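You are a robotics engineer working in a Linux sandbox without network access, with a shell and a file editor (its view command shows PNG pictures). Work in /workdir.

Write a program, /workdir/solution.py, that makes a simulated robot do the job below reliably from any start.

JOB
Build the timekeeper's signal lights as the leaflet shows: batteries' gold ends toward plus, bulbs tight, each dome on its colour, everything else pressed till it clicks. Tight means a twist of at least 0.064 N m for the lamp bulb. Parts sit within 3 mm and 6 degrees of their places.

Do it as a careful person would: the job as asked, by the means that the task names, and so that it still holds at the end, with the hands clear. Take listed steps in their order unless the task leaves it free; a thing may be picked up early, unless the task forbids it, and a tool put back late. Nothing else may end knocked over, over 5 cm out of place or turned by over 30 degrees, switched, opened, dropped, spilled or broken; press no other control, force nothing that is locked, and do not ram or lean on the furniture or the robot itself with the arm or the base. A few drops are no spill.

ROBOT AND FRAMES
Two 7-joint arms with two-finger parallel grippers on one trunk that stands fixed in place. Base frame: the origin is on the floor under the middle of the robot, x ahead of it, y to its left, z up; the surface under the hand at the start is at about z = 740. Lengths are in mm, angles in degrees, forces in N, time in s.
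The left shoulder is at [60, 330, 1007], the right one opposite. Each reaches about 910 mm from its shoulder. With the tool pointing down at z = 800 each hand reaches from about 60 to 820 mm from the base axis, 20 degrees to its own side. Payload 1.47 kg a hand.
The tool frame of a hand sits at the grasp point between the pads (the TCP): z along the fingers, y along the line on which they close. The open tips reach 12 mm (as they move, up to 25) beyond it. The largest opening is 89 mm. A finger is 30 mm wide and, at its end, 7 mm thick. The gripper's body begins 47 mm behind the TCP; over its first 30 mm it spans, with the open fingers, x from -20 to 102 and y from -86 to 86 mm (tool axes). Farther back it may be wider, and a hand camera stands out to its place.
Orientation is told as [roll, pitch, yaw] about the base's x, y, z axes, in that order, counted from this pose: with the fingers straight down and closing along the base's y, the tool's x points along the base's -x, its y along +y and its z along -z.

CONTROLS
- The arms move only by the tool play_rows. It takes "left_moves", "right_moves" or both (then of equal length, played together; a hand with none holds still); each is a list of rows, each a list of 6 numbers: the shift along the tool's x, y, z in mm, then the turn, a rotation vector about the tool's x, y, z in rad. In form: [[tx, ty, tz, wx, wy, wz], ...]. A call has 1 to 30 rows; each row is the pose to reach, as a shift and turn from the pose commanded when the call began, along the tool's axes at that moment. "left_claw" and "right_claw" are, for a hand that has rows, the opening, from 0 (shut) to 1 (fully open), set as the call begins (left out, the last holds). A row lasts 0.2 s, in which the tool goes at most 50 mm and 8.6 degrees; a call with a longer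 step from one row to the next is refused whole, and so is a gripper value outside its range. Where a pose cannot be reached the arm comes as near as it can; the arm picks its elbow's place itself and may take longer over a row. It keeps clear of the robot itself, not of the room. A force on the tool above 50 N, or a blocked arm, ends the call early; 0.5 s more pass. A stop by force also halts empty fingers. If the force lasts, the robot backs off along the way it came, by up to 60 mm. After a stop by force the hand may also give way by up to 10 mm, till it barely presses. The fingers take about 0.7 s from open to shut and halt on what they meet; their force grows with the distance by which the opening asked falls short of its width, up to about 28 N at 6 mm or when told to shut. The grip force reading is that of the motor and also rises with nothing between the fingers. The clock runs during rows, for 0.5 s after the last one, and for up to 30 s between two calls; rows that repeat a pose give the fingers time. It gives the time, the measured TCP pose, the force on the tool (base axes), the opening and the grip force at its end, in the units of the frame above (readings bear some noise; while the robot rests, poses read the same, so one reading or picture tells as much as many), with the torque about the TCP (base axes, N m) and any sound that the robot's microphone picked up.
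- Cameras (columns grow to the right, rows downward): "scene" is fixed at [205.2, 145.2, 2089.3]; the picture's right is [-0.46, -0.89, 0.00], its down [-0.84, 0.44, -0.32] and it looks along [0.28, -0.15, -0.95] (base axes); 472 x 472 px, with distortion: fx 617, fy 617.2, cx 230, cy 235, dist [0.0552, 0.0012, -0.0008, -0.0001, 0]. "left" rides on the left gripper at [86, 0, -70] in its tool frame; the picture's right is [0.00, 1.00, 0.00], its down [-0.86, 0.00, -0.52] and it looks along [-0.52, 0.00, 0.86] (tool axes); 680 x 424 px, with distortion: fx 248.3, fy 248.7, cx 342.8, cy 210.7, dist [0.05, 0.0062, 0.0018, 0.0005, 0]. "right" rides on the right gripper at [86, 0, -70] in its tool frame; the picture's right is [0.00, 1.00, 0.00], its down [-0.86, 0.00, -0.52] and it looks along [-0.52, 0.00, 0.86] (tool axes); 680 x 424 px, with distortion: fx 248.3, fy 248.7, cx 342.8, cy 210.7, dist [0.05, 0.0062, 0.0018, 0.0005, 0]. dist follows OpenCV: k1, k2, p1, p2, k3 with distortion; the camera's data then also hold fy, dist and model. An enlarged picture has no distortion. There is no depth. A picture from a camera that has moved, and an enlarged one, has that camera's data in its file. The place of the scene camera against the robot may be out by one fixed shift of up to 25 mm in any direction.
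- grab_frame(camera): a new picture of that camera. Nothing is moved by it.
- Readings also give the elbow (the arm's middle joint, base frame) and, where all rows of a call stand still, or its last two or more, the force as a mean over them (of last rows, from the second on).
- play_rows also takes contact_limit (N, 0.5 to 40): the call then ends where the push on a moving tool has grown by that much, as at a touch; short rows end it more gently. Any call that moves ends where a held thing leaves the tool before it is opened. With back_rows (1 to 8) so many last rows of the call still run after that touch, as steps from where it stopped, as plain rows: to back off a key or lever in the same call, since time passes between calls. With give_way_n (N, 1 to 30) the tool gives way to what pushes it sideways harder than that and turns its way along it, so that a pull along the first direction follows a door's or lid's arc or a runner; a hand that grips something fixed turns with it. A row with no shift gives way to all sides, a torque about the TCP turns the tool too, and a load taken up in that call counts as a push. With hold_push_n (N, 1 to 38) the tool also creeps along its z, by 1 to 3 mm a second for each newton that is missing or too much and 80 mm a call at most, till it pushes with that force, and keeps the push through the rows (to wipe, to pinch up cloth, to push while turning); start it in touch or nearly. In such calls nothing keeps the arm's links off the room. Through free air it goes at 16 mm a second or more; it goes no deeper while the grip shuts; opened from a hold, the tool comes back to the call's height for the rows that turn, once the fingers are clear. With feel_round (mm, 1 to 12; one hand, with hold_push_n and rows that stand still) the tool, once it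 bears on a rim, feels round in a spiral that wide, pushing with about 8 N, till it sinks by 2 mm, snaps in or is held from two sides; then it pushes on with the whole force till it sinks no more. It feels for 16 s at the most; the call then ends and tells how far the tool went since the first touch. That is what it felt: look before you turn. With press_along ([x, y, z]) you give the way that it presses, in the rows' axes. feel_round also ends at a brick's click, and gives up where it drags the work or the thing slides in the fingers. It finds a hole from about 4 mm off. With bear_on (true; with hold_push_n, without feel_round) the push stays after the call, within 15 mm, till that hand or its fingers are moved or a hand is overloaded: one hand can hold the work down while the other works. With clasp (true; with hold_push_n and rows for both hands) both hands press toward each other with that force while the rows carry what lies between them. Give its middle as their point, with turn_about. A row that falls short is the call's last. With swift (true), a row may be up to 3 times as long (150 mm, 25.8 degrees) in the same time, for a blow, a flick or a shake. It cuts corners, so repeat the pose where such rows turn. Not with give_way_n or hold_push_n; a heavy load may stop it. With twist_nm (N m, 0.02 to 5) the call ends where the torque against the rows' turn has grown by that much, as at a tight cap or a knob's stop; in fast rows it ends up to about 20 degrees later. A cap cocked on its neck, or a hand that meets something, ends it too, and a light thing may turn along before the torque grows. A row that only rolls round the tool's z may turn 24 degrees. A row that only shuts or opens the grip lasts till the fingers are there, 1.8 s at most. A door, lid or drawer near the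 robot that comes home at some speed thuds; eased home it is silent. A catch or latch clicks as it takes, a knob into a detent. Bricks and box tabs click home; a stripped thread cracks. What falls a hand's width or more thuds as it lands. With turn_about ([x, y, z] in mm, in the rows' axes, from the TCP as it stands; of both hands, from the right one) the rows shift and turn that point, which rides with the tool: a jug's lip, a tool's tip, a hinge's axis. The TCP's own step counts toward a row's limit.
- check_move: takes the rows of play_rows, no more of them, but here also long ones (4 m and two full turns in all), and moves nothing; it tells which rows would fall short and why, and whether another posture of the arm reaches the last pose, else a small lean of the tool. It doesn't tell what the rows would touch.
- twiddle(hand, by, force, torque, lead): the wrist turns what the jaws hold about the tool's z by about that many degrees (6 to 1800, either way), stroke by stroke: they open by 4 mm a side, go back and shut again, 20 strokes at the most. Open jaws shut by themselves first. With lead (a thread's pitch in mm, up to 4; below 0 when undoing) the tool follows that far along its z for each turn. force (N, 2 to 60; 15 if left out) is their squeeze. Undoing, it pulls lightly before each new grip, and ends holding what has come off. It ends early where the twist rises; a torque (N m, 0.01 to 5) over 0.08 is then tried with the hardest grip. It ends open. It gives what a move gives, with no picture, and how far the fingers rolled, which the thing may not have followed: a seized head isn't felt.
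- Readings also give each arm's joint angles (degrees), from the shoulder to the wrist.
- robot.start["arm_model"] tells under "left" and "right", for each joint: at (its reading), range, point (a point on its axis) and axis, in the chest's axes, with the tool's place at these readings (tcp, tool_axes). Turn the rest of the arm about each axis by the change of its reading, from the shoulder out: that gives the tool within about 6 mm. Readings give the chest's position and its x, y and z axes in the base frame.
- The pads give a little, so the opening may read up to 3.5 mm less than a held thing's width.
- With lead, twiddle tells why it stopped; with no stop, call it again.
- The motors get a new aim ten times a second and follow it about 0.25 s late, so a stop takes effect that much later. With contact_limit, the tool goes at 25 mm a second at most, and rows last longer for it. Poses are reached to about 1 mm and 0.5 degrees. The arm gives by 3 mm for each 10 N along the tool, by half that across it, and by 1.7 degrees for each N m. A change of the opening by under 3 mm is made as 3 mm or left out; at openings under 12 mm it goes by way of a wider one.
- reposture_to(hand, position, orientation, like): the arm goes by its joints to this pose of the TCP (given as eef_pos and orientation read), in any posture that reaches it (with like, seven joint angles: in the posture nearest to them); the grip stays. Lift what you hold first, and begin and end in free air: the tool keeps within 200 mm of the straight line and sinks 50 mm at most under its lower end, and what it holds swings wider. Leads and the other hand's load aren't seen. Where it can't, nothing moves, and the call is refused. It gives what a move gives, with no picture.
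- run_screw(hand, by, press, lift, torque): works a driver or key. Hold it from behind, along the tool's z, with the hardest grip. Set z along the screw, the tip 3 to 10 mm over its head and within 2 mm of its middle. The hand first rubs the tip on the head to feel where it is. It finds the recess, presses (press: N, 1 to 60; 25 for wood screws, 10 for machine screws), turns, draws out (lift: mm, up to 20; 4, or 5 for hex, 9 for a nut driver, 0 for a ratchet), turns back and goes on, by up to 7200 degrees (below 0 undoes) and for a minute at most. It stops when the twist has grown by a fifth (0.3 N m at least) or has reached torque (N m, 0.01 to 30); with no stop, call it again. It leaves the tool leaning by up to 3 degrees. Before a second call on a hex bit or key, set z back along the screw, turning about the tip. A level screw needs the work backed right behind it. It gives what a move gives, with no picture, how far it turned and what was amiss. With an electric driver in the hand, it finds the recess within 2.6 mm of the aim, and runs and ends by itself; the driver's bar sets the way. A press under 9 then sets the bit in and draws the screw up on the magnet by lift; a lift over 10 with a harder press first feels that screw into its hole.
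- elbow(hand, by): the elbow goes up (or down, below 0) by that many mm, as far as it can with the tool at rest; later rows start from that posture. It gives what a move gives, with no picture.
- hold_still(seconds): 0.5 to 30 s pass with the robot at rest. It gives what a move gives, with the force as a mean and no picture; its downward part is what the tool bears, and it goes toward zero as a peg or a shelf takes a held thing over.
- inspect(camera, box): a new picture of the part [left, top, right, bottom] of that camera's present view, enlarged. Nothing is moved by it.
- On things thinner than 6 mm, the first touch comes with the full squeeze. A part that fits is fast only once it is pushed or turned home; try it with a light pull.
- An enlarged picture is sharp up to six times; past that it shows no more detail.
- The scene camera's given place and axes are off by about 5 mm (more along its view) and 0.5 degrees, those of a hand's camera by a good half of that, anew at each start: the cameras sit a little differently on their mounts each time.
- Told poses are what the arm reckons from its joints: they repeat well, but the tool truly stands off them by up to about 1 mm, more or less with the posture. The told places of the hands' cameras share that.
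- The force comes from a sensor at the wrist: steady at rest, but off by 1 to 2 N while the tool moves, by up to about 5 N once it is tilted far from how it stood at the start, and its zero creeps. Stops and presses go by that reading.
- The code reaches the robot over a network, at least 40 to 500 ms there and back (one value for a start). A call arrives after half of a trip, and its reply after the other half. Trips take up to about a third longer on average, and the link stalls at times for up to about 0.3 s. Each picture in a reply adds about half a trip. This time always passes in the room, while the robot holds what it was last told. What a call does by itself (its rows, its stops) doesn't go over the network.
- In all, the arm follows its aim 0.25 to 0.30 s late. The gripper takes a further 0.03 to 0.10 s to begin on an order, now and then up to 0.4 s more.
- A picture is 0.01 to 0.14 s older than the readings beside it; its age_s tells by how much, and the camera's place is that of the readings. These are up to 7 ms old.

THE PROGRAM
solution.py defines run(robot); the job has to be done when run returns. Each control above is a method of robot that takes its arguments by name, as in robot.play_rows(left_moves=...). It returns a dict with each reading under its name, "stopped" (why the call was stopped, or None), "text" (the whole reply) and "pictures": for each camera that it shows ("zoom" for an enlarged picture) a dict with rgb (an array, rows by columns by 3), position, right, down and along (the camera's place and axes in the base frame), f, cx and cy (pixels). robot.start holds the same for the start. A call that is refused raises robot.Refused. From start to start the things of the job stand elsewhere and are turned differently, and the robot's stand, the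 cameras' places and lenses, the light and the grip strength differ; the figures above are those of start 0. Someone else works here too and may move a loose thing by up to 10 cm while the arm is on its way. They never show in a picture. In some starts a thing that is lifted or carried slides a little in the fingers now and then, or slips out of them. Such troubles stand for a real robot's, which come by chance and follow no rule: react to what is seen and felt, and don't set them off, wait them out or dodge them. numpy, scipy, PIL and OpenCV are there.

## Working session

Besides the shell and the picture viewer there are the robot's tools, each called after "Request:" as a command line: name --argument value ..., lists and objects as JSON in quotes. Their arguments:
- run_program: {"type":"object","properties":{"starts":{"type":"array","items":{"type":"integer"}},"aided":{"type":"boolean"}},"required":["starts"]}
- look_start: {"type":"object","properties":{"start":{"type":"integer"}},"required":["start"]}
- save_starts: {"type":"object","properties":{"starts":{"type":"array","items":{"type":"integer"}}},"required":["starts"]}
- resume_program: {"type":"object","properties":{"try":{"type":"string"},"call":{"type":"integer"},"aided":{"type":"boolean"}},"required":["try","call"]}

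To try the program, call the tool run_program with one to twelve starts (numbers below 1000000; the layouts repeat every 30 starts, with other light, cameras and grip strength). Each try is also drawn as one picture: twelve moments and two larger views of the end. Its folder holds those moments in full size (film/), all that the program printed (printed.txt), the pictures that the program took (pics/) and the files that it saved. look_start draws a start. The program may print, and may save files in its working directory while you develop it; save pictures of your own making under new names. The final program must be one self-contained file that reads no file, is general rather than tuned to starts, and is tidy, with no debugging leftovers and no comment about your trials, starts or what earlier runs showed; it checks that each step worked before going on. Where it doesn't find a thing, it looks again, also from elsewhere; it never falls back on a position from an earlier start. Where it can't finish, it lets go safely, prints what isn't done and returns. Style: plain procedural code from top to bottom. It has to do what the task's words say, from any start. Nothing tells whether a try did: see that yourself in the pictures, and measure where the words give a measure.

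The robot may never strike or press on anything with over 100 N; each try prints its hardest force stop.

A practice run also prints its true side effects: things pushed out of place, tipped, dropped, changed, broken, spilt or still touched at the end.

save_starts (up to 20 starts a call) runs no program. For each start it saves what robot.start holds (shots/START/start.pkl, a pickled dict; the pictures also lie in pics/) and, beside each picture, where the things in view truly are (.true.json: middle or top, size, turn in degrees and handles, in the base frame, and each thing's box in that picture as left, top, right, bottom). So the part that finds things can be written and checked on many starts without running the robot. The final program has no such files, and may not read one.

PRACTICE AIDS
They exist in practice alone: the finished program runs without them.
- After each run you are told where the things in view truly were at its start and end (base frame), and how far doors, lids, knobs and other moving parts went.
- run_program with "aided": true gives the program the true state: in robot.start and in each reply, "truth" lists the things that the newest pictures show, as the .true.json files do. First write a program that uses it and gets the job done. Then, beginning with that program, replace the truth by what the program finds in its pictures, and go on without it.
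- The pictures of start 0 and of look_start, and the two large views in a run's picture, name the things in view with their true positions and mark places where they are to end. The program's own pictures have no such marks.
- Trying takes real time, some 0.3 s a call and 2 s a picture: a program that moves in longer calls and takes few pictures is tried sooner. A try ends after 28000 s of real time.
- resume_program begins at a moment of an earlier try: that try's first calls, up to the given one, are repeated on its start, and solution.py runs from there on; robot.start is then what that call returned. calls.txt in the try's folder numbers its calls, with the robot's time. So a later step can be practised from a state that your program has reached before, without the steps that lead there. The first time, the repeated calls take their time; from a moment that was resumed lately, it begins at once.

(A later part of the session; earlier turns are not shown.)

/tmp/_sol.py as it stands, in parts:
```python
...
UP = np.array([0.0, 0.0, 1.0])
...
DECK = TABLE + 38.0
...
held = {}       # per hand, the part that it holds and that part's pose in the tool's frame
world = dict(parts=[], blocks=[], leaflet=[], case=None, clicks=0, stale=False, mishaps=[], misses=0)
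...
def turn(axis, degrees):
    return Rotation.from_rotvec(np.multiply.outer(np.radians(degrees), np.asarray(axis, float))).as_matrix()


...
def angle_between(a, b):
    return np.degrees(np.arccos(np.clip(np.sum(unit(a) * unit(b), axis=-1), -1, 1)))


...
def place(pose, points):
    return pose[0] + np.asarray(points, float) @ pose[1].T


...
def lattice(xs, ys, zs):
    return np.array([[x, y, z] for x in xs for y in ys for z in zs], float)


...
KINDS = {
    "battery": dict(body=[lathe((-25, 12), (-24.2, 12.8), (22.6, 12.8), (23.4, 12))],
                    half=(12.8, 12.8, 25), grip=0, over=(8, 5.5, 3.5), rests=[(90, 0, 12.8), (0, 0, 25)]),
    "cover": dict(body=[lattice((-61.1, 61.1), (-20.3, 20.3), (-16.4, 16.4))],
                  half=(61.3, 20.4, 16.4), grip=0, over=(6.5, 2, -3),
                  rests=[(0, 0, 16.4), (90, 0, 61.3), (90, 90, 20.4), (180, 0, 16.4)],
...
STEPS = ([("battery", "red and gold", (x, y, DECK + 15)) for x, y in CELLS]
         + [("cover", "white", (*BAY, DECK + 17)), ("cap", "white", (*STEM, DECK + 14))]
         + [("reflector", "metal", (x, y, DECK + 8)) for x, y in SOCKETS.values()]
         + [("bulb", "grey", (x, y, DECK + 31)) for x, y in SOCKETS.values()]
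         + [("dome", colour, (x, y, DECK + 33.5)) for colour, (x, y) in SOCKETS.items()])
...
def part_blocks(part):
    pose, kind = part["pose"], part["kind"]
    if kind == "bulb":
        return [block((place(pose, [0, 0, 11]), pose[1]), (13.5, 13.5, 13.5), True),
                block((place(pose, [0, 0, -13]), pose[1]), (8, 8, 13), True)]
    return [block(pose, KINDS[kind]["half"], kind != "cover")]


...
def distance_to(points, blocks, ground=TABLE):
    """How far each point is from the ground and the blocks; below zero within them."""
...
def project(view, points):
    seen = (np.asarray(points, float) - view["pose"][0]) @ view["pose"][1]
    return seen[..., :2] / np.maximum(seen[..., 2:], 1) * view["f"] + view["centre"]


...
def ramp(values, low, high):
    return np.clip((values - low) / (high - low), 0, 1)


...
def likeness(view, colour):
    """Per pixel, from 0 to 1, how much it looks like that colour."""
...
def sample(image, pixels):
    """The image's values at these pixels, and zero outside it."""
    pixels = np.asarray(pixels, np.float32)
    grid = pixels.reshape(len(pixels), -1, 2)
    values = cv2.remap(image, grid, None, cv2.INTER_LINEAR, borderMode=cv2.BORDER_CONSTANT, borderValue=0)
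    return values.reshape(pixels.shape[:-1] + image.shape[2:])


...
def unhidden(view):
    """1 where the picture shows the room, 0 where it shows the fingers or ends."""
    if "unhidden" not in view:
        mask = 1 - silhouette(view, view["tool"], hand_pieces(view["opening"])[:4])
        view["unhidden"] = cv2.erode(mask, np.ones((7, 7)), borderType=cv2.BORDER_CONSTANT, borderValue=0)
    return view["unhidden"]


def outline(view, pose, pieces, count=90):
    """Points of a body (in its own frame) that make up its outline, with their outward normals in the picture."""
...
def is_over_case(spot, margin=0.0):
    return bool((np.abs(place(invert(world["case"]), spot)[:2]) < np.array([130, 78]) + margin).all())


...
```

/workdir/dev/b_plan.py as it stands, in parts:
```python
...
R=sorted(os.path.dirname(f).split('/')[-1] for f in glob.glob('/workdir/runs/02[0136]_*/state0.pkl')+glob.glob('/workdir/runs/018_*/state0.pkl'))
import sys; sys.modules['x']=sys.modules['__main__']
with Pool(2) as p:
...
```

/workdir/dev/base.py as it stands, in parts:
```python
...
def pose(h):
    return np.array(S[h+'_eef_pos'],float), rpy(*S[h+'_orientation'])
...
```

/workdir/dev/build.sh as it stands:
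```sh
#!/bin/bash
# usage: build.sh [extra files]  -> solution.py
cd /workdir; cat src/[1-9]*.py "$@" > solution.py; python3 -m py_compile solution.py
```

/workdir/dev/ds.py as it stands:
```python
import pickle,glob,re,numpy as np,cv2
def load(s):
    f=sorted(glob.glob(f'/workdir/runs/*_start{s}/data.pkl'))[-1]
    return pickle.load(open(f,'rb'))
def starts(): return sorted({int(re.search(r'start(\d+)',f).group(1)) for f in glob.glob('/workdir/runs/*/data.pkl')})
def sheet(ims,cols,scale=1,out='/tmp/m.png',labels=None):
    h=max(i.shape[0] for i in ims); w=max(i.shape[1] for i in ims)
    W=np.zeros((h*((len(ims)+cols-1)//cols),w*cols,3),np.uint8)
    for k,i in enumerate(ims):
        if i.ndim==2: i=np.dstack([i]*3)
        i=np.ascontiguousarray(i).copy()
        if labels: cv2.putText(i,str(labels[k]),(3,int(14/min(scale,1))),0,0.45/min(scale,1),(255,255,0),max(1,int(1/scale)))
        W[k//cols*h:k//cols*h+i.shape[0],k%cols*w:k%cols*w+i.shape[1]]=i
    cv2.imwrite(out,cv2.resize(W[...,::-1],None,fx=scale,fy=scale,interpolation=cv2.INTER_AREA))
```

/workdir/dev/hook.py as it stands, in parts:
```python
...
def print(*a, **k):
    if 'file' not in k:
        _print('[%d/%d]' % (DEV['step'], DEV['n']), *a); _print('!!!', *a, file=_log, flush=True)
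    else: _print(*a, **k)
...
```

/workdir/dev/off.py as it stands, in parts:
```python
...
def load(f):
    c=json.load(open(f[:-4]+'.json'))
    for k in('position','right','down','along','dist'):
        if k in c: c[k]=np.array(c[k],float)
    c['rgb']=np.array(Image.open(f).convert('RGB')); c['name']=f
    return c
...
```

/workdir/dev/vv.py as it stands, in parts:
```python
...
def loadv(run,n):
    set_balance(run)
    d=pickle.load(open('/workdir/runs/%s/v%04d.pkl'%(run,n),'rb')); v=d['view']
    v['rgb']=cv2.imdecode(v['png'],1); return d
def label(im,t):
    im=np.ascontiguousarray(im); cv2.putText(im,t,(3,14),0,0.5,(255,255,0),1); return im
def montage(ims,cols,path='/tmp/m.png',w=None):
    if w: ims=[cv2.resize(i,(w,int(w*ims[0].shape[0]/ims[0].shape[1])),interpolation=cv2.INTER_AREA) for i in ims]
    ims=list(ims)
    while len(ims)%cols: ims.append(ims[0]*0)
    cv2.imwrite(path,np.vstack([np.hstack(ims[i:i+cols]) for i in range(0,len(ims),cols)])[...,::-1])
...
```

```bash
cd /workdir; cat > dev/drops.py <<'EOF'
__name__='x'
exec(open('/workdir/dev/vv.py').read())
import re
def drops(pats):
    out=[]
    for pat in pats:
        for run in sorted(glob.glob('/workdir/runs/'+pat)):
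            for line in open(run+'/printed.txt'):
                m=re.match(r'\[(\d+)/(\d+)\] DROP (\w+)',line)
                if not m: continue
                n=int(m[2]); ns=[]
                for k in range(n-25,n+1):
                    f=run+'/v%04d.pkl'%k
                    if os.path.exists(f) and pickle.load(open(f,'rb'))['who']=='dataset_view': ns.append(k)
                out.append((run.split('/')[-1],int(m[1]),m[3],ns,line.split('->')[1].strip()))
    return out
EOF
python3 - <<'EOF'
exec(open('/workdir/dev/drops.py').read())
D=drops(['034_*'])
ims=[]
for i,(run,step,kind,ns,txt) in enumerate(D):
    print(i,run,step,kind,ns,txt.replace('array',''))
    if ns:
        d=loadv(run,ns[0]); ims.append(label(cv2.resize(d['view']['rgb'],(340,212),interpolation=cv2.INTER_AREA),'%d %s'%(i,kind)))
montage(ims[:20],4,'/tmp/m.png'); montage(ims[20:],4,'/tmp/m2.png')
EOF
```

```text
0 034_start33 1 battery [85, 90, 93] [(([-18., -70., 792.]), 87)]
1 034_start33 2 cover [194, 198, 201] [(([-99.,  -8., 799.]), 87)]
2 034_start33 3 cap [481, 487, 491] [(([151.,  29., 750.]), 0)]
3 034_start33 4 reflector [631, 634, 638] [(([-58.,  34., 797.]), 40)]
4 034_start35 0 battery [50, 54, 58] [(([ -67., -157.,  753.]), 73)]
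5 034_start35 1 battery [118, 122, 125] [(([-32., -13., 792.]), 123)]
6 034_start35 2 cover [200, 204, 207] [(([ -45., -145.,  756.]), 180)]
7 034_start35 3 cap [317, 322, 326] [(([ 49.,  47., 791.]), 11)]
8 034_start35 5 reflector [452, 455, 459] [(([  4., -35., 819.]), 0)]
9 034_start35 8 bulb [636, 638, 641] [(([-117.,  197.,  753.]), 84)]
10 034_start35 9 bulb [740, 744, 747] [(([-96.,  -5., 790.]), 76)]
11 034_start35 10 dome [910, 914, 917] [(([-15., 165., 773.]), 0)]
12 034_start35 11 dome [989, 992, 996] []
13 034_start35 12 dome [1307, 1310, 1313] []
14 034_start36 0 battery [51, 53, 56] [(([-157., -128.,  753.]), 120)]
15 034_start36 1 battery [119, 121, 124] [(([-22., -43., 802.]), 67)]
16 034_start36 2 cover [187, 189, 192] [(([ 69.,   7., 805.]), 150)]
17 034_start36 3 cap [447, 449, 452] [(([   9., -126.,  750.]), 180)]
18 034_start36 4 reflector [553, 555, 558] [(([-85.,  64., 795.]), 32)]
19 034_start36 6 reflector [696, 698, 701] [(([ 82.,  29., 816.]), 39)]
20 034_start36 7 bulb [895, 897, 900] [(([-64.,   9., 804.]), 0)]
21 034_start37 0 battery [55, 59, 62] [(([ 55.,  -7., 791.]), 0)]
22 034_start37 1 battery [128, 131, 134] [(([-23., -38., 801.]), 39)]
23 034_start37 3 cap [283, 287, 290] [(([112., -51., 788.]), 0)]
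24 034_start37 4 reflector [607, 611, 614] [(([ 68., -16., 788.]), 6)]
25 034_start37 5 reflector [675, 678, 681] [(([ 67., -16., 788.]), 6), (([ -6.,  39., 798.]), 48)]
26 034_start37 6 reflector [908, 911, 914] [(([-47., -37., 819.]), 0), (([ -1.,  34., 786.]), 0)]
27 034_start39 0 battery [54, 60, 64] [(([-75., -19., 792.]), 91)]
28 034_start39 1 battery [398, 404, 409] [(([ 57.,  -6., 791.]), 147)]
29 034_start39 2 cover [468, 473, 478] [(([ -42., -106.,  756.]), 180)]
30 034_start39 4 reflector [667, 673, 677] [(([-23.,   2., 789.]), 8)]
31 034_start39 6 reflector [849, 856, 860] []
32 034_start40 0 battery [53, 57, 60] [(([-77., -45., 801.]), 35)]
33 034_start40 2 cover [332, 336, 339] [(([-56.,  -7., 801.]), 90)]
34 034_start40 3 cap [657, 661, 664] [(([ -48., -111.,  750.]), 180)]
35 034_start40 4 reflector [778, 781, 784] [(([ -32., -128.,  748.]), 180)]
36 034_start40 5 reflector [885, 888, 891] [(([  8.,  37., 798.]), 47)]
37 034_start40 8 bulb [1230, 1232, 1235] [(([ 680., -540.,   12.]), 76)]
```

View /tmp/m.png

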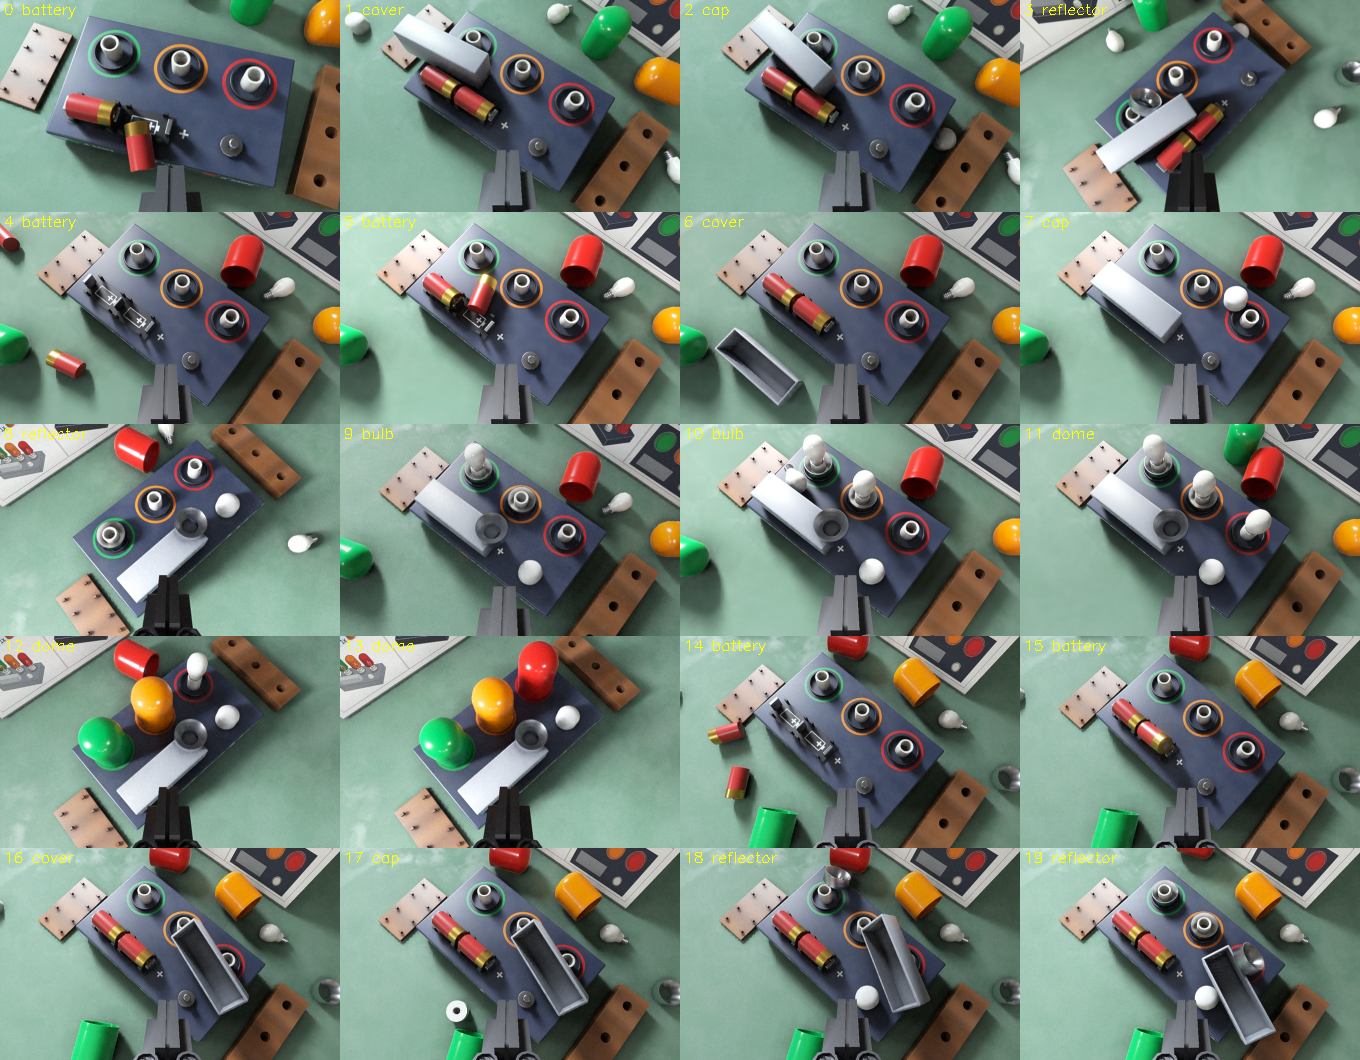

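View /tmp/m2.png

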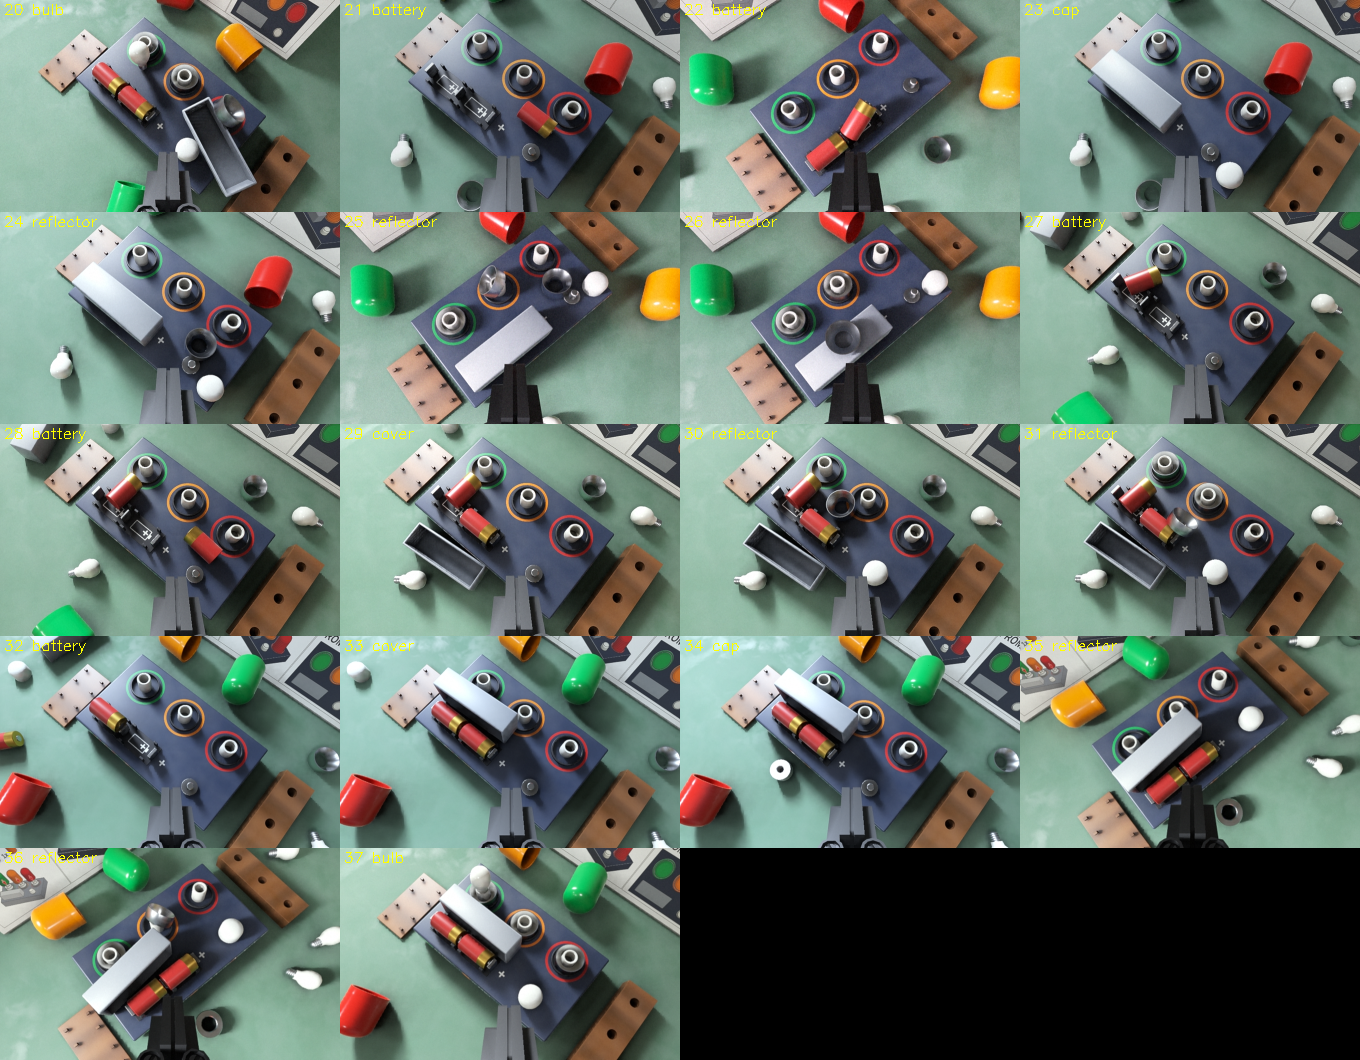

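```bash
cd /workdir; L() { awk -v a="#$2 " -v b="#$3 " 'index($0,a){p=1} p{print} index($0,b){exit}' runs/034_start$1/log.txt | grep -v -E "survey/travel|park/travel|fit_in_hand|go_to_view/travel" | cut -c1-210; echo ------; }; L 37 291 365; L 40 168 182; L 33 492 552; L 35 225 236; L 40 680 694
```

```text
  #291 657s <module>/recover play l [619.2 124.1 940.2] F[ 0.5  0.9 -0.3] op 0.0   J-4,28,12,92,40,69,-111
    case ok=True d[0.  0.5] dyaw 0.25 [-0.3  0.6]
  CHART [('ref', [459.0, -47.0], 0.99), ('bul', [441.0, 77.0], 0.76), ('ref', [394.0, -304.0], 0.96), ('bul', [693.0, -312.0], 0.93), ('dom', [738.0, -86.0], 0.95), ('ref', [780.0, -355.0], 0.99), ('dom', [466.
    case ok=True d[-0.1 -0.1] dyaw 0.04 [-0.5  0.4]
  CHART [('ref', [458.0, -47.0], 0.99), ('bul', [693.0, -312.0], 0.93), ('ref', [780.0, -356.0], 1.0), ('bul', [441.0, 77.0], 0.76), ('dom', [738.0, -86.0], 0.95), ('dom', [755.0, 153.0], 0.96), ('ref', [394.0,
    case ok=True d[-0.   0.1] dyaw -0.07 [-0.5  0.5]
  CHART [('ref', [458.0, -46.0], 1.0), ('bul', [441.0, 77.0], 0.85), ('bul', [693.0, -312.0], 0.93), ('dom', [738.0, -86.0], 0.96), ('ref', [394.0, -303.0], 0.98), ('dom', [755.0, 153.0], 0.96), ('ref', [780.0,
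    case ok=True d[-0.  0.] dyaw -0.00 [-0.5  0.5]
  CHART [('ref', [458.0, -46.0], 1.0), ('bul', [693.0, -312.0], 0.93), ('ref', [394.0, -305.0], 0.99), ('bul', [441.0, 77.0], 0.85), ('ref', [780.0, -356.0], 1.0), ('dom', [738.0, -86.0], 0.96), ('bul', [768.0,
    fit fit_loose cap d[0.5 2.2 0. ] rot 0.0 edge 0.07 seen 1.00 est-true [ -0.4 -18.8 -38.3] tilt 0
    fit fit_loose cap d[0.4 1.4 1.4] rot 0.2 edge 0.07 seen 1.00 est-true [ -0.5 -19.6 -36.9] tilt 0
    fit fit_loose cap d[0.2 1.9 0. ] rot 0.0 edge 0.09 seen 1.00 est-true [ -0.7 -19.  -38.3] tilt 0
    fit fit_loose cap d[0.3 1.3 1.3] rot 0.2 edge 0.09 seen 1.00 est-true [ -0.6 -19.7 -37. ] tilt 0
!!! Setback: the cap is not where it was
  #362 862s <module>/recover play l [ 544.4 -146.2  934.3] F[ 1.   1.5 -0.8] op 0.0   J45,55,0,37,-3,90,-44
------
  #168 424s drag_clear/stroke play l [654.4 164.4 826.9] F[ 0.1 -0.4 -0.3] op 0.0 {'contact_limit': 8}  J16,36,0,89,0,54,15
  #169 426s drag_clear/stroke play l [654.8 164.1 872.1] F[ 0.2 -0.3 -0.4] op 0.0   J16,33,0,86,0,59,15
  #170 428s stroke/set_opening play l [654.8 164.1 871.9] F[ 0.1 -0.2 -0.4] op 59.9   J16,33,0,86,0,59,15
    fit fit_loose battery d[-3.5  0.2  0. ] rot 1.6 edge 0.37 seen 1.00 est-true [22.5 16.   2.1] tilt 135
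    fit fit_loose battery d[-3.3  0.2  1.3] rot 2.4 edge 0.38 seen 1.00 est-true [22.7 16.1  3.4] tilt 135
    fit fit_loose battery d[-0. -0.  0.] rot 0.0 edge 0.90 seen 1.00 est-true [ 1.3  1.2 -0.1] tilt 135
    fit fit_loose battery d[0.  0.3 1.6] rot 2.9 edge 0.95 seen 1.00 est-true [1.3 1.5 1.4] tilt 135
  PLAN battery [598.3 104.2 790.9] cost inf left to_seat True lean 105/105 [547.8  66.9 793. ]
  #173 437s stroke/set_opening play l [572.3 148.1 899.1] F[ 0.3  0.1 -0.1] op 0.0   J15,7,3,126,6,27,-16
  #174 438s stroke/travel repo l [598.2 105.2 877.3] F[ 0.1  0.  -0.2] op 0.0   J20,26,2,96,-1,56,-66
  #175 444s drag_clear/stroke play l [598.2 104.9 828.2] F[-0.1 -0.3  0.6] op 0.0 {'contact_limit': 3} ['stopped in row 24 (left hand): the force on the tool changed by as much as was asked; the commanded pose 
  #176 445s drag_clear/stroke play l [598.2 104.8 828.2] F[-0.2 -0.1  2.1] op 0.0   J20,30,2,99,-1,50,-66
  #177 447s drag_clear/stroke play l [595.2 101.7 828.1] F[-0.1  0.1  0. ] op 0.0 {'contact_limit': 8} ['stopped in row 4 (left hand): the force on the tool passed its limit at 50 N (the readings are from after
!!!   [177] stroke ['stopped in row 4 (left hand): the force on the tool passed its limit at 50 N (the readings are from after the ']
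  #178 449s drag_clear/stroke play l [595.1 101.6 873.5] F[ 0.1  0.  -0.2] op 0.0   J20,26,3,97,-1,55,-65
  #179 451s stroke/set_opening play l [595.  101.6 873.2] F[ 0.  -0.1 -0.3] op 59.9   J20,26,3,97,-1,55,-65
    fit fit_loose battery d[-1.2 -0.2  0. ] rot 1.6 edge 0.16 seen 1.00 est-true [-13.9 -23.2  -0.1] tilt 135
    fit fit_loose battery d[-1.3 -0.2  0.1] rot 1.6 edge 0.16 seen 1.00 est-true [-14.  -23.2  -0. ] tilt 135
    fit fit_loose battery d[ 0.8 -1.3  0.1] rot 0.1 edge 0.79 seen 1.00 est-true [ 1.   1.4 -0.1] tilt 135
    fit fit_loose battery d[ 0.7 -1.3  0.8] rot 1.8 edge 0.81 seen 1.00 est-true [0.8 1.4 0.7] tilt 135
  PLAN battery [598.  104.4 790.9] cost inf left to_seat True lean 105/105 [547.8  66.9 793. ]
  #182 460s stroke/set_opening play l [584.6 138.2 896.8] F[ 0.1 -0.4 -0.6] op 0.0   J5,18,8,108,20,50,-88
------
  #492 1226s <module>/recover play l [628.9 106.3 940.4] F[-0.6  0.7  0.9] op 0.0   J-3,30,13,89,39,67,-108
    case ok=True d[ 0.1 -0.2] dyaw 0.15 [0.7 1.3]
  CHART [('ref', [545.0, -276.0], 0.96), ('ref', [472.0, -255.0], 0.98), ('bul', [447.0, -168.0], 0.87), ('ref', [760.0, -349.0], 0.97), ('bul', [685.0, -266.0], 0.84), ('dom', [752.0, 321.0], 0.95), ('bul', [7
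    case ok=True d[0.3 0.1] dyaw 0.09 [0.9 1.4]
  CHART [('ref', [545.0, -276.0], 0.98), ('ref', [473.0, -255.0], 1.0), ('ref', [760.0, -349.0], 0.98), ('bul', [447.0, -168.0], 0.87), ('bul', [685.0, -266.0], 0.84), ('dom', [752.0, 321.0], 0.95), ('dom', [78
    case ok=True d[-0.3 -0.1] dyaw -0.14 [0.6 1.3]
  CHART [('bul', [447.0, -167.0], 0.92), ('ref', [473.0, -254.0], 1.0), ('ref', [545.0, -276.0], 0.98), ('ref', [759.0, -348.0], 0.99), ('bul', [685.0, -266.0], 0.85), ('dom', [752.0, 321.0], 0.95), ('dom', [78
    fit fit_loose cap d[ 0.1 -2.  -0. ] rot 0.0 edge 0.63 seen 1.00 est-true [ 0.5  0.  -0.4] tilt 0
    fit fit_loose cap d[-1.2 -1.2 -3.3] rot 0.4 edge 0.48 seen 1.00 est-true [-0.7  0.9 -3.6] tilt 0
    fit fit_loose cap d[ 0. -0. -0.] rot 0.0 edge 0.63 seen 1.00 est-true [ 0.5  0.  -0.4] tilt 0
    fit fit_loose cap d[ 0.  0. -1.] rot 0.6 edge 0.61 seen 1.00 est-true [ 0.5  0.1 -1.3] tilt 0
  PLAN cap [ 652.5 -164.   749.6] cost inf left to_seat True lean 165/165 [572.6 -95.2 792. ]
!!! Setback: no hand can reach the cap from above
  #543 1375s <module>/recover play l [ 601.9 -132.6  899.1] F[-1.1  0.9  0.9] op 0.0   J42,38,-1,79,-4,43,13
    fit fit_loose cap d[-0.5  0.1 -0.1] rot 0.0 edge 0.75 seen 1.00 est-true [ 0.   0.2 -0.5] tilt 0
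    fit fit_loose cap d[-1.4  0.2 -9.1] rot 0.0 edge 0.96 seen 1.00 est-true [-0.9  0.2 -9.5] tilt 0
    fit fit_loose cap d[ 0.  -0.  -0.1] rot 0.0 edge 0.76 seen 1.00 est-true [ 0.   0.2 -0.5] tilt 0
    fit fit_loose cap d[-1.   0.1 -9. ] rot 1.0 edge 0.96 seen 1.00 est-true [-1.   0.3 -9.4] tilt 0
  PLAN cap [ 652.  -163.8  749.5] cost inf left to_seat True lean 165/165 [572.6 -95.2 792. ]
!!! Setback: no hand can reach the cap from above
  #546 1390s <module>/recover play l [ 623.1 -113.4  900.7] F[-1.4  0.9  0.7] op 0.0   J32,40,5,76,5,46,-27
    fit fit_loose cap d[-0.2  0.9 -0. ] rot 0.0 edge 0.46 seen 1.00 est-true [-0.2  1.1 -0.5] tilt 0
    fit fit_loose cap d[-0.1  0.9 -0.3] rot 0.4 edge 0.46 seen 1.00 est-true [-0.1  1.  -0.8] tilt 0
    fit fit_loose cap d[ 0.   0.4 -0. ] rot 0.0 edge 0.64 seen 1.00 est-true [ 0.   0.5 -0.5] tilt 0
    fit fit_loose cap d[ 2.  -0.1 -4.1] rot 5.6 edge 0.71 seen 1.00 est-true [ 2.   0.1 -4.6] tilt 0
!!! Setback: the cap is not where it was
  #551 1398s <module>/recover play l [ 531.5 -163.5  899.1] F[-1.2  1.   0.8] op 0.0   J71,33,-22,96,-43,33,88
------
    fit fit_loose cover d[ 1.2 -0.9 -0.1] rot 0.0 edge 0.99 seen 0.98 est-true [ 0.3 -0.2  0.4] tilt 180
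    fit fit_loose cover d[ 0.  -0.  -0.1] rot 0.0 edge 0.99 seen 0.98 est-true [ 0.3 -0.2  0.3] tilt 180
  PLAN cover [433.3  84.8 756.3] cost 138 right to_seat False lean 30/60 [ 520.  -410.   801.3]
  #227 503s close_in/set_opening play r [ 230.1 -620.1 1030.4] F[-0.1  0.4  0.7] op 60.5   J-60,-28,0,132,0,75,0
  #229 509s close_in/travel repo r [ 522.3 -342.1  958.1] F[-0.1  0.4  0.8] op 60.5   J-16,-6,8,128,21,51,-42
  #230 511s close_in/travel repo r [432.5  73.4 859.5] F[0.2 0.2 0.7] op 60.5   J26,14,17,125,42,26,-85
  #231 512s close_in/travel repo r [433.4  73.1 825.1] F[-0.2  0.3  0.5] op 60.5   J25,19,18,125,46,22,-89
    fit fit_loose cover d[ 0.   0.1 -0.2] rot 0.0 edge 0.97 seen 0.99 est-true [ 0.3 -0.1  0.1] tilt 180
    fit close_in cover d[-0.   0.2 -0.1] rot 0.0 edge 0.99 seen 1.00 est-true [0.3 0.1 0. ] tilt 180
  #233 514s bring/take play r [433.2  74.  814.6] F[-0.3  0.5  0.7] op 55.1   J25,21,19,124,47,21,-91
  #234 517s bring/take play r [433.4  74.8 775.1] F[0.  0.4 1. ] op 55.1 {'contact_limit': 6}  J25,27,19,123,52,16,-97
  #235 519s bring/take play r [433.4  74.7 775.2] F[-0.1  0.3  1.1] op 0.0   J25,27,19,123,52,16,-97
!!! Setback: the fingers did not close on the cover
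  #236 522s <module>/recover play r [433.5  74.8 899.9] F[0.3 0.  0.6] op 0.0   J27,10,15,123,39,32,-80
------
    case ok=True d[0. 0.] dyaw -0.03 [0.9 1.6]
  CHART [('bul', [423.0, -85.0], 0.87), ('dom', [741.0, 13.0], 0.98), ('ref', [729.0, -173.0], 1.0), ('ref', [554.0, -323.0], 1.0), ('bul', [605.0, -237.0], 0.88), ('cap', [480.0, 93.0], 0.78), ('ref', [790.0, 
    fit fit_loose cap d[0.3 0.3 0.1] rot 0.0 edge 1.00 seen 1.00 est-true [ 0.3  0.4 -0.2] tilt 180
    fit fit_loose cap d[0.  0.  0.1] rot 0.0 edge 1.00 seen 1.00 est-true [ 0.4  0.4 -0. ] tilt 180
  PLAN cap [480.4  93.4 750. ] cost 165 right to_seat False lean 30/60 [ 670.  -320.   755.9]
  #684 1783s close_in/set_opening play r [ 230.  -619.9 1029.6] F[1.5 0.5 0.1] op 51.5   J-60,-27,0,132,0,75,0
  #686 1790s close_in/travel repo r [ 533.7 -419.5  954.9] F[ 1.5  0.2 -0.5] op 51.5   J0,-3,-6,126,-16,47,-56
  #687 1792s close_in/travel repo r [467.6  90.  860.4] F[ 1.5  0.1 -0.2] op 51.5   J66,19,-19,120,-35,20,-110
  #688 1794s close_in/travel repo r [468.1  90.5 822.2] F[ 1.6  0.  -0.1] op 51.5   J67,24,-20,120,-38,15,-105
    fit fit_loose cap d[ 0.2 -0.2  0.3] rot 0.2 edge 0.68 seen 1.00 est-true [0.5 0.2 0.3] tilt 180
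    fit close_in cap d[-0.  -0.7  0. ] rot 0.0 edge 0.62 seen 1.00 est-true [ 0.5 -0.4  0.3] tilt 180
  #690 1796s bring/take play r [467.8  90.4 813.1] F[ 1.5 -0.1 -0.4] op 45.6   J67,25,-21,120,-39,14,-105
  #691 1799s bring/take play r [468.   89.8 772.9] F[ 1.7  0.2 -0.3] op 45.6 {'contact_limit': 6}  J68,32,-23,119,-42,9,-100
  #692 1801s bring/take play r [468.   89.8 773.1] F[ 1.7  0.3 -0.1] op 31.9   J68,32,-23,119,-42,9,-100
  #693 1803s bring/take play r [468.1  89.8 821.9] F[ 1.8  0.  -0.5] op 0.0  ['stopped in row 6 (right hand): the held thing left the tool; the commanded pose is now the measured one'] J67,24,-21,120,-37,15,-10
!!! Setback: the cap has slipped out
  #694 1806s <module>/recover play r [467.8  90.  900.7] F[ 1.7  0.2 -0.4] op 0.0   J65,14,-16,119,-32,25,-115
------
```

```bash
cd /workdir; cat dev/off0.py; cat > src/75_fallen.py <<'EOF'


# ---------------------------------------------------------------- finding a part that fell on the case

def edge_maps(view, colour, any_edge):
    """For sixteen directions in a picture: how clearly a thing of that colour ends that way within a few mm."""
    down, across = np.gradient(cv2.GaussianBlur(view["rgb"].astype(np.float32), (0, 0), 1), axis=(0, 1))
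    like_down, like_across = np.gradient(cv2.GaussianBlur(likeness(view, colour), (0, 0), 2))
    spread = int(5 * view["f"] / (view["pose"][0][2] - DECK)) | 1
    maps = []
    for x, y, _ in turn(UP, np.arange(16) * 22.5)[:, :, 0].tolist():
        sharp = np.linalg.norm(across * x + down * y, axis=2) - 2 * np.linalg.norm(down * x - across * y, axis=2)
        ends = np.clip(-5 * (like_across * x + like_down * y), 0, 1)
        edges = np.minimum(ends + any_edge, 1) * ramp(sharp, 0.5, 6) * unhidden(view)
        maps.append(cv2.GaussianBlur(cv2.dilate(edges, np.ones((spread, spread))), (0, 0), spread / 5))
    return np.array(maps)


def all_leans(kind):
    """Axes for every way in which a part may lie, as far as its outline tells them apart."""
    if kind == "cover":
        return [turn(UP, heading) @ turn([0, 1, 0], pitch) @ turn([1, 0, 0], roll)
                for heading in range(0, 180, 6) for pitch in (-20, -10, 0, 10, 20) for roll in np.arange(8) * 22.5]
    return [turn(UP, heading) @ turn([0, 1, 0], tilt) for tilt in range(0, 181 if kind in ("bulb", "dome") else 91, 15)
            for heading in np.linspace(0, 360, 1 + int(23 * math.sin(math.radians(tilt))), endpoint=False)]


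def likely_spots(views, kind, colour):
    """The places over the case that have that colour in all the pictures, in groups of near ones."""
    least, most = min(KINDS[kind]["half"]), max(KINDS[kind]["half"])
    grid = lattice(range(-148, 149, 4), range(-96, 97, 4), np.arange(least, 34 + min(most, 2 * least), 4) + DECK)
    spots, likely = place(world["case"], grid), 1
    for view in views:
        blur = 0.5 * least * view["f"] / (view["pose"][0][2] - DECK)
        like = likeness(view, "metal" if colour == "white" else colour) * unhidden(view)
        likely *= 0.1 + sample(cv2.GaussianBlur(like, (0, 0), blur), project(view, spots).reshape(75, -1, 2)).ravel()
    for part in world["parts"]:
        if part["seat"] and (kind != "dome" or part["kind"] == "cover"):
            likely *= distance_to(spots, part_blocks(part)) > least - 6
    best = np.argsort(-likely)[:4000]
    cells = (grid[best, :2] + [150, 100]) // 50 @ [10, 1]
    return [spots[best[cells == cell]] for cell in np.unique(cells)]


def rough_fits(views, maps, kind, spots):
    """For every lean of a part: how well its outline matches the edges at the best of these places, and its pose."""
    middle, body = spots.mean(0), KINDS[kind]["body"]
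    centres = [project(view, spots)[:, None] for view in views]
    for R in all_leans(kind):
        match = 0
        for view, edges, centre in zip(views, maps, centres):
            points, normals = outline(view, (middle, R), body, 28)
            depths = (np.vstack([middle, spots]) - view["pose"][0]) @ view["pose"][1][:, 2]
            offsets = project(view, place((middle, R), points)) - project(view, middle)
            pixels = np.round(centre + offsets * (depths[0] / depths[1:])[:, None, None]).astype(int)
            columns, rows = np.clip(pixels, 0, np.array(edges.shape[:0:-1]) - 1).transpose(2, 0, 1)
            match = match + edges[np.round(np.angle(normals @ [1, 1j]) * 8 / np.pi).astype(int), rows, columns].mean(1)
        yield match.max() / len(views), (spots[match.argmax()], R)
EOF
cat > dev/b_fallen.py <<'EOF'
import sys
args=sys.argv[1:]; sys.argv=sys.argv[:1]
exec(open('/workdir/dev/drops.py').read())
import time
D=drops(['034_*']+os.environ.get('MORE','').split())
def load(i):
    run,step,kind,ns,txt=D[i]; ds=[loadv(run,n) for n in ns]; d=ds[-1]
    world.update(case=d['case'],parts=[p for p in d['parts'] if p is not d['part']],blocks=[]); held.clear()
    colour=STEPS[step][1]; T={}
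    for e in ds:
        for t in e['truth']:
            if t['name'].split()[-1]==kind and (kind!='dome' or colour in t['name']): T[tuple(np.round(t['centre']))]=t
    T=[t for t in T.values() if is_over_case(np.array(t['centre']),20) and t['centre'][2]>775 and all(np.linalg.norm(p['pose'][0]-t['centre'])>6 or p['kind']!=kind for p in world['parts'] if p['seat'])]
    return [e['view'] for e in ds],kind,colour,STEPS[step][2],T
def draw(view,kind,pose,col=(255,0,255)):
    im=view['rgb'].copy(); pts,_=outline(view,pose,KINDS[kind]['body'],120)
    for u in project(view,place(pose,pts)): cv2.circle(im,tuple(int(x) for x in u),1,col,-1)
    a,b=project(view,place(pose,[[0,0,0],[0,0,25]])); cv2.arrowedLine(im,tuple(int(x) for x in a),tuple(int(x) for x in b),(0,255,255),1)
    return im
EOF
cat > /tmp/t.py <<'EOF'
exec(open('/workdir/dev/b_fallen.py').read())
def one(i):
    views,kind,colour,spot,T=load(i); t0=time.time()
    if not T: return '%d %s none'%(i,kind)
    maps=[edge_maps(v,colour,0.4 if kind=='reflector' else 0.25) for v in views]
    groups=likely_spots(views,kind,colour); allsp=np.vstack(groups)
    fits=sorted((f for g in groups for f in rough_fits(views,maps,kind,g)),key=lambda f:-f[0])
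    out='%d %s %.0fs groups %d'%(i,kind,time.time()-t0,len(groups))
    for t in T:
        c=np.array(t['centre']); rk=[k for k,f in enumerate(fits) if np.linalg.norm(f[1][0]-c)<6]
        out+=' | nearest spot %.1f rank %s score %.2f top %.2f tilt %d/%d'%(np.linalg.norm(allsp-c,axis=1).min(),rk[:1],fits[rk[0]][0] if rk else 0,fits[0][0],angle_between(fits[rk[0]][1][1][:,2],UP) if rk else -1,t['tilt'])
    return out
import multiprocessing as mp
sys.modules['x']=sys.modules['__main__']
with mp.get_context('fork').Pool(2) as P:
    for r in P.imap(one,range(len(D))): print(r,flush=True)
EOF
dev/build.sh; OMP_NUM_THREADS=1 python3 /tmp/t.py
```

```text
import glob,pickle,time,sys
sys.path.insert(0,'/workdir/dev')
for _f in sorted(glob.glob('/workdir/src/[1-9]*.py')): pass
_src=''.join(open(f).read() for f in sorted(glob.glob('/workdir/src/[1-9]*.py')))
open('/tmp/_sol.py','w').write(_src)
exec(compile(_src,'/tmp/_sol.py','exec'))
from ds import *
np.set_printoptions(precision=2,suppress=True,linewidth=190)
NAMES={'thick battery':'battery','battery cover':'cover','button cap':'cap','lamp reflector':'reflector','lamp bulb':'bulb','green dome':'dome','amber dome':'dome','red dome':'dome'}
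def true_pose(t):
    k=NAMES[t['name']]; c=np.array(t['centre'],float); y=t['yaw']
    if k=='battery': R=turn(UP,y)@turn([0,1,0],90-t['tilt'])
    elif k in('bulb','dome') and t['tilt']>0: R=turn(UP,y)@turn([0,1,0],-t['tilt'])
    else: R=turn(UP,y)
    return c,R
def true_case(T):
    c=[t for t in T if t['name']=='signal case'][0]
    return (np.array(c['centre'][:2]+[0.]),turn(UP,c['yaw']))
def calibrated(s):
    d=load(s); case,m=pickle.load(open('/workdir/dev/cal.pkl','rb'))[s]
    for x in d['data']: x['view']=corrected(x['view'],m[x['view']['hand']])
    world['case']=case; mount.update(m)
    return d
COL={'thick battery':'red and gold','battery cover':'white','button cap':'white','lamp reflector':'grey','lamp bulb':'grey','green dome':'green','amber dome':'amber','red dome':'red'}
def draw(v,pose,pieces,colour,reach=1.5,up=1,crop=None,base=None):
    im=cv2.resize(v['rgb'] if base is None else base,None,fx=up,fy=up,interpolation=cv2.INTER_LINEAR).copy()
    pts,n,e,w,sc=find_edges(v,pose,pieces,colour,reach)
    U=lambda p:tuple(int(x) for x in np.round((p+.5)*up-.5))
    for p,q,k in zip(project(v,place(pose,pts)),e,w):
        cv2.circle(im,U(q),1,(255,255,0) if k>.5 else(255,0,255),-1); cv2.circle(im,U(p),0,(0,0,255),-1)
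    if crop:
        c=np.array(U(project(v,pose[0]))); h=crop*up//2; im=np.pad(im,((h,h),(h,h),(0,0)))
        c=np.clip(c,0,[im.shape[1]-2*h,im.shape[0]-2*h]); im=im[c[1]:c[1]+2*h,c[0]:c[0]+2*h]
    return im
0 battery 2s groups 12 | nearest spot 2.7 rank [0] score 0.91 top 0.91 tilt 89/87
1 cover 18s groups 10 | nearest spot 0.9 rank [0] score 0.58 top 0.58 tilt 89/87
2 cap none
3 reflector 2s groups 12 | nearest spot 2.6 rank [55] score 0.68 top 0.74 tilt 45/40
4 battery none
5 battery 3s groups 14 | nearest spot 1.7 rank [0] score 0.95 top 0.95 tilt 89/123
6 cover none
7 cap 3s groups 19 | nearest spot 1.2 rank [0] score 0.97 top 0.97 tilt 14/11
8 reflector 3s groups 22 | nearest spot 1.6 rank [99] score 0.73 top 0.83 tilt 45/0
9 bulb none
10 bulb 8s groups 20 | nearest spot 7.8 rank [] score 0.00 top 0.66 tilt -1/76
11 dome none
12 dome 3s groups 6 | nearest spot 0.4 rank [0] score 0.88 top 0.88 tilt 0/0
13 dome 3s groups 8 | nearest spot 2.4 rank [0] score 0.76 top 0.76 tilt 14/0
14 battery none
15 battery 3s groups 17 | nearest spot 1.9 rank [0] score 0.94 top 0.94 tilt 75/67
16 cover 18s groups 10 | nearest spot 2.0 rank [0] score 0.78 top 0.78 tilt 157/150
17 cap none
18 reflector 3s groups 16 | nearest spot 12.2 rank [] score 0.00 top 0.66 tilt -1/32
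19 reflector 3s groups 18 | nearest spot 2.8 rank [67] score 0.64 top 0.74 tilt 45/39
20 bulb 6s groups 13 | nearest spot 0.7 rank [0] score 0.56 top 0.56 tilt 0/0
21 battery 2s groups 7 | nearest spot 2.0 rank [0] score 0.92 top 0.92 tilt 89/0
22 battery 2s groups 14 | nearest spot 2.9 rank [0] score 0.94 top 0.94 tilt 75/39
23 cap 3s groups 20 | nearest spot 0.8 rank [0] score 0.93 top 0.93 tilt 14/0
24 reflector 3s groups 18 | nearest spot 2.0 rank [81] score 0.70 top 0.79 tilt 14/6
25 reflector 3s groups 20 | nearest spot 3.8 rank [167] score 0.65 top 0.82 tilt 29/6 | nearest spot 2.2 rank [0] score 0.82 top 0.82 tilt 45/48
26 reflector 3s groups 22 | nearest spot 1.9 rank [422] score 0.56 top 0.82 tilt 14/0 | nearest spot 2.1 rank [11] score 0.79 top 0.82 tilt 0/0
27 battery 3s groups 15 | nearest spot 1.9 rank [0] score 0.78 top 0.78 tilt 89/91
28 battery 2s groups 10 | nearest spot 2.1 rank [0] score 0.91 top 0.91 tilt 89/147 | nearest spot 1.4 rank [4] score 0.81 top 0.91 tilt 89/135
29 cover none
30 reflector 3s groups 15 | nearest spot 7.9 rank [] score 0.00 top 0.90 tilt -1/8
31 reflector none
32 battery 3s groups 15 | nearest spot 2.1 rank [0] score 0.95 top 0.95 tilt 89/35
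33 cover 18s groups 8 | nearest spot 1.8 rank [0] score 0.64 top 0.64 tilt 89/90
34 cap none
35 reflector none
36 reflector 3s groups 13 | nearest spot 0.8 rank [1] score 0.68 top 0.69 tilt 45/47
37 bulb none
```

```bash
cd /workdir; cat > /tmp/t.py <<'EOF'
exec(open('/workdir/dev/b_fallen.py').read())
ims=[]
for i in (8,18,24,30):
    views,kind,colour,spot,T=load(i)
    for v in views:
        c=project(v,np.array(T[0]['centre'])).astype(int); im=np.pad(v['rgb'],((150,150),(150,150),(0,0)))
        ims.append(label(cv2.resize(im[c[1]+150-70:c[1]+150+70,c[0]+150-110:c[0]+150+110],None,fx=2,fy=2),str(i)))
    print(views[0]['f'],views[0]['pose'][0])
montage(ims,3)
EOF
python3 /tmp/t.py
```

```text
371.0 [ 491.32  112.51 1043.5 ]
371.0 [ 513.2    69.49 1046.76]
374.9 [ 516.79  -68.73 1031.09]
376.1 [ 587.02   13.53 1037.98]
```

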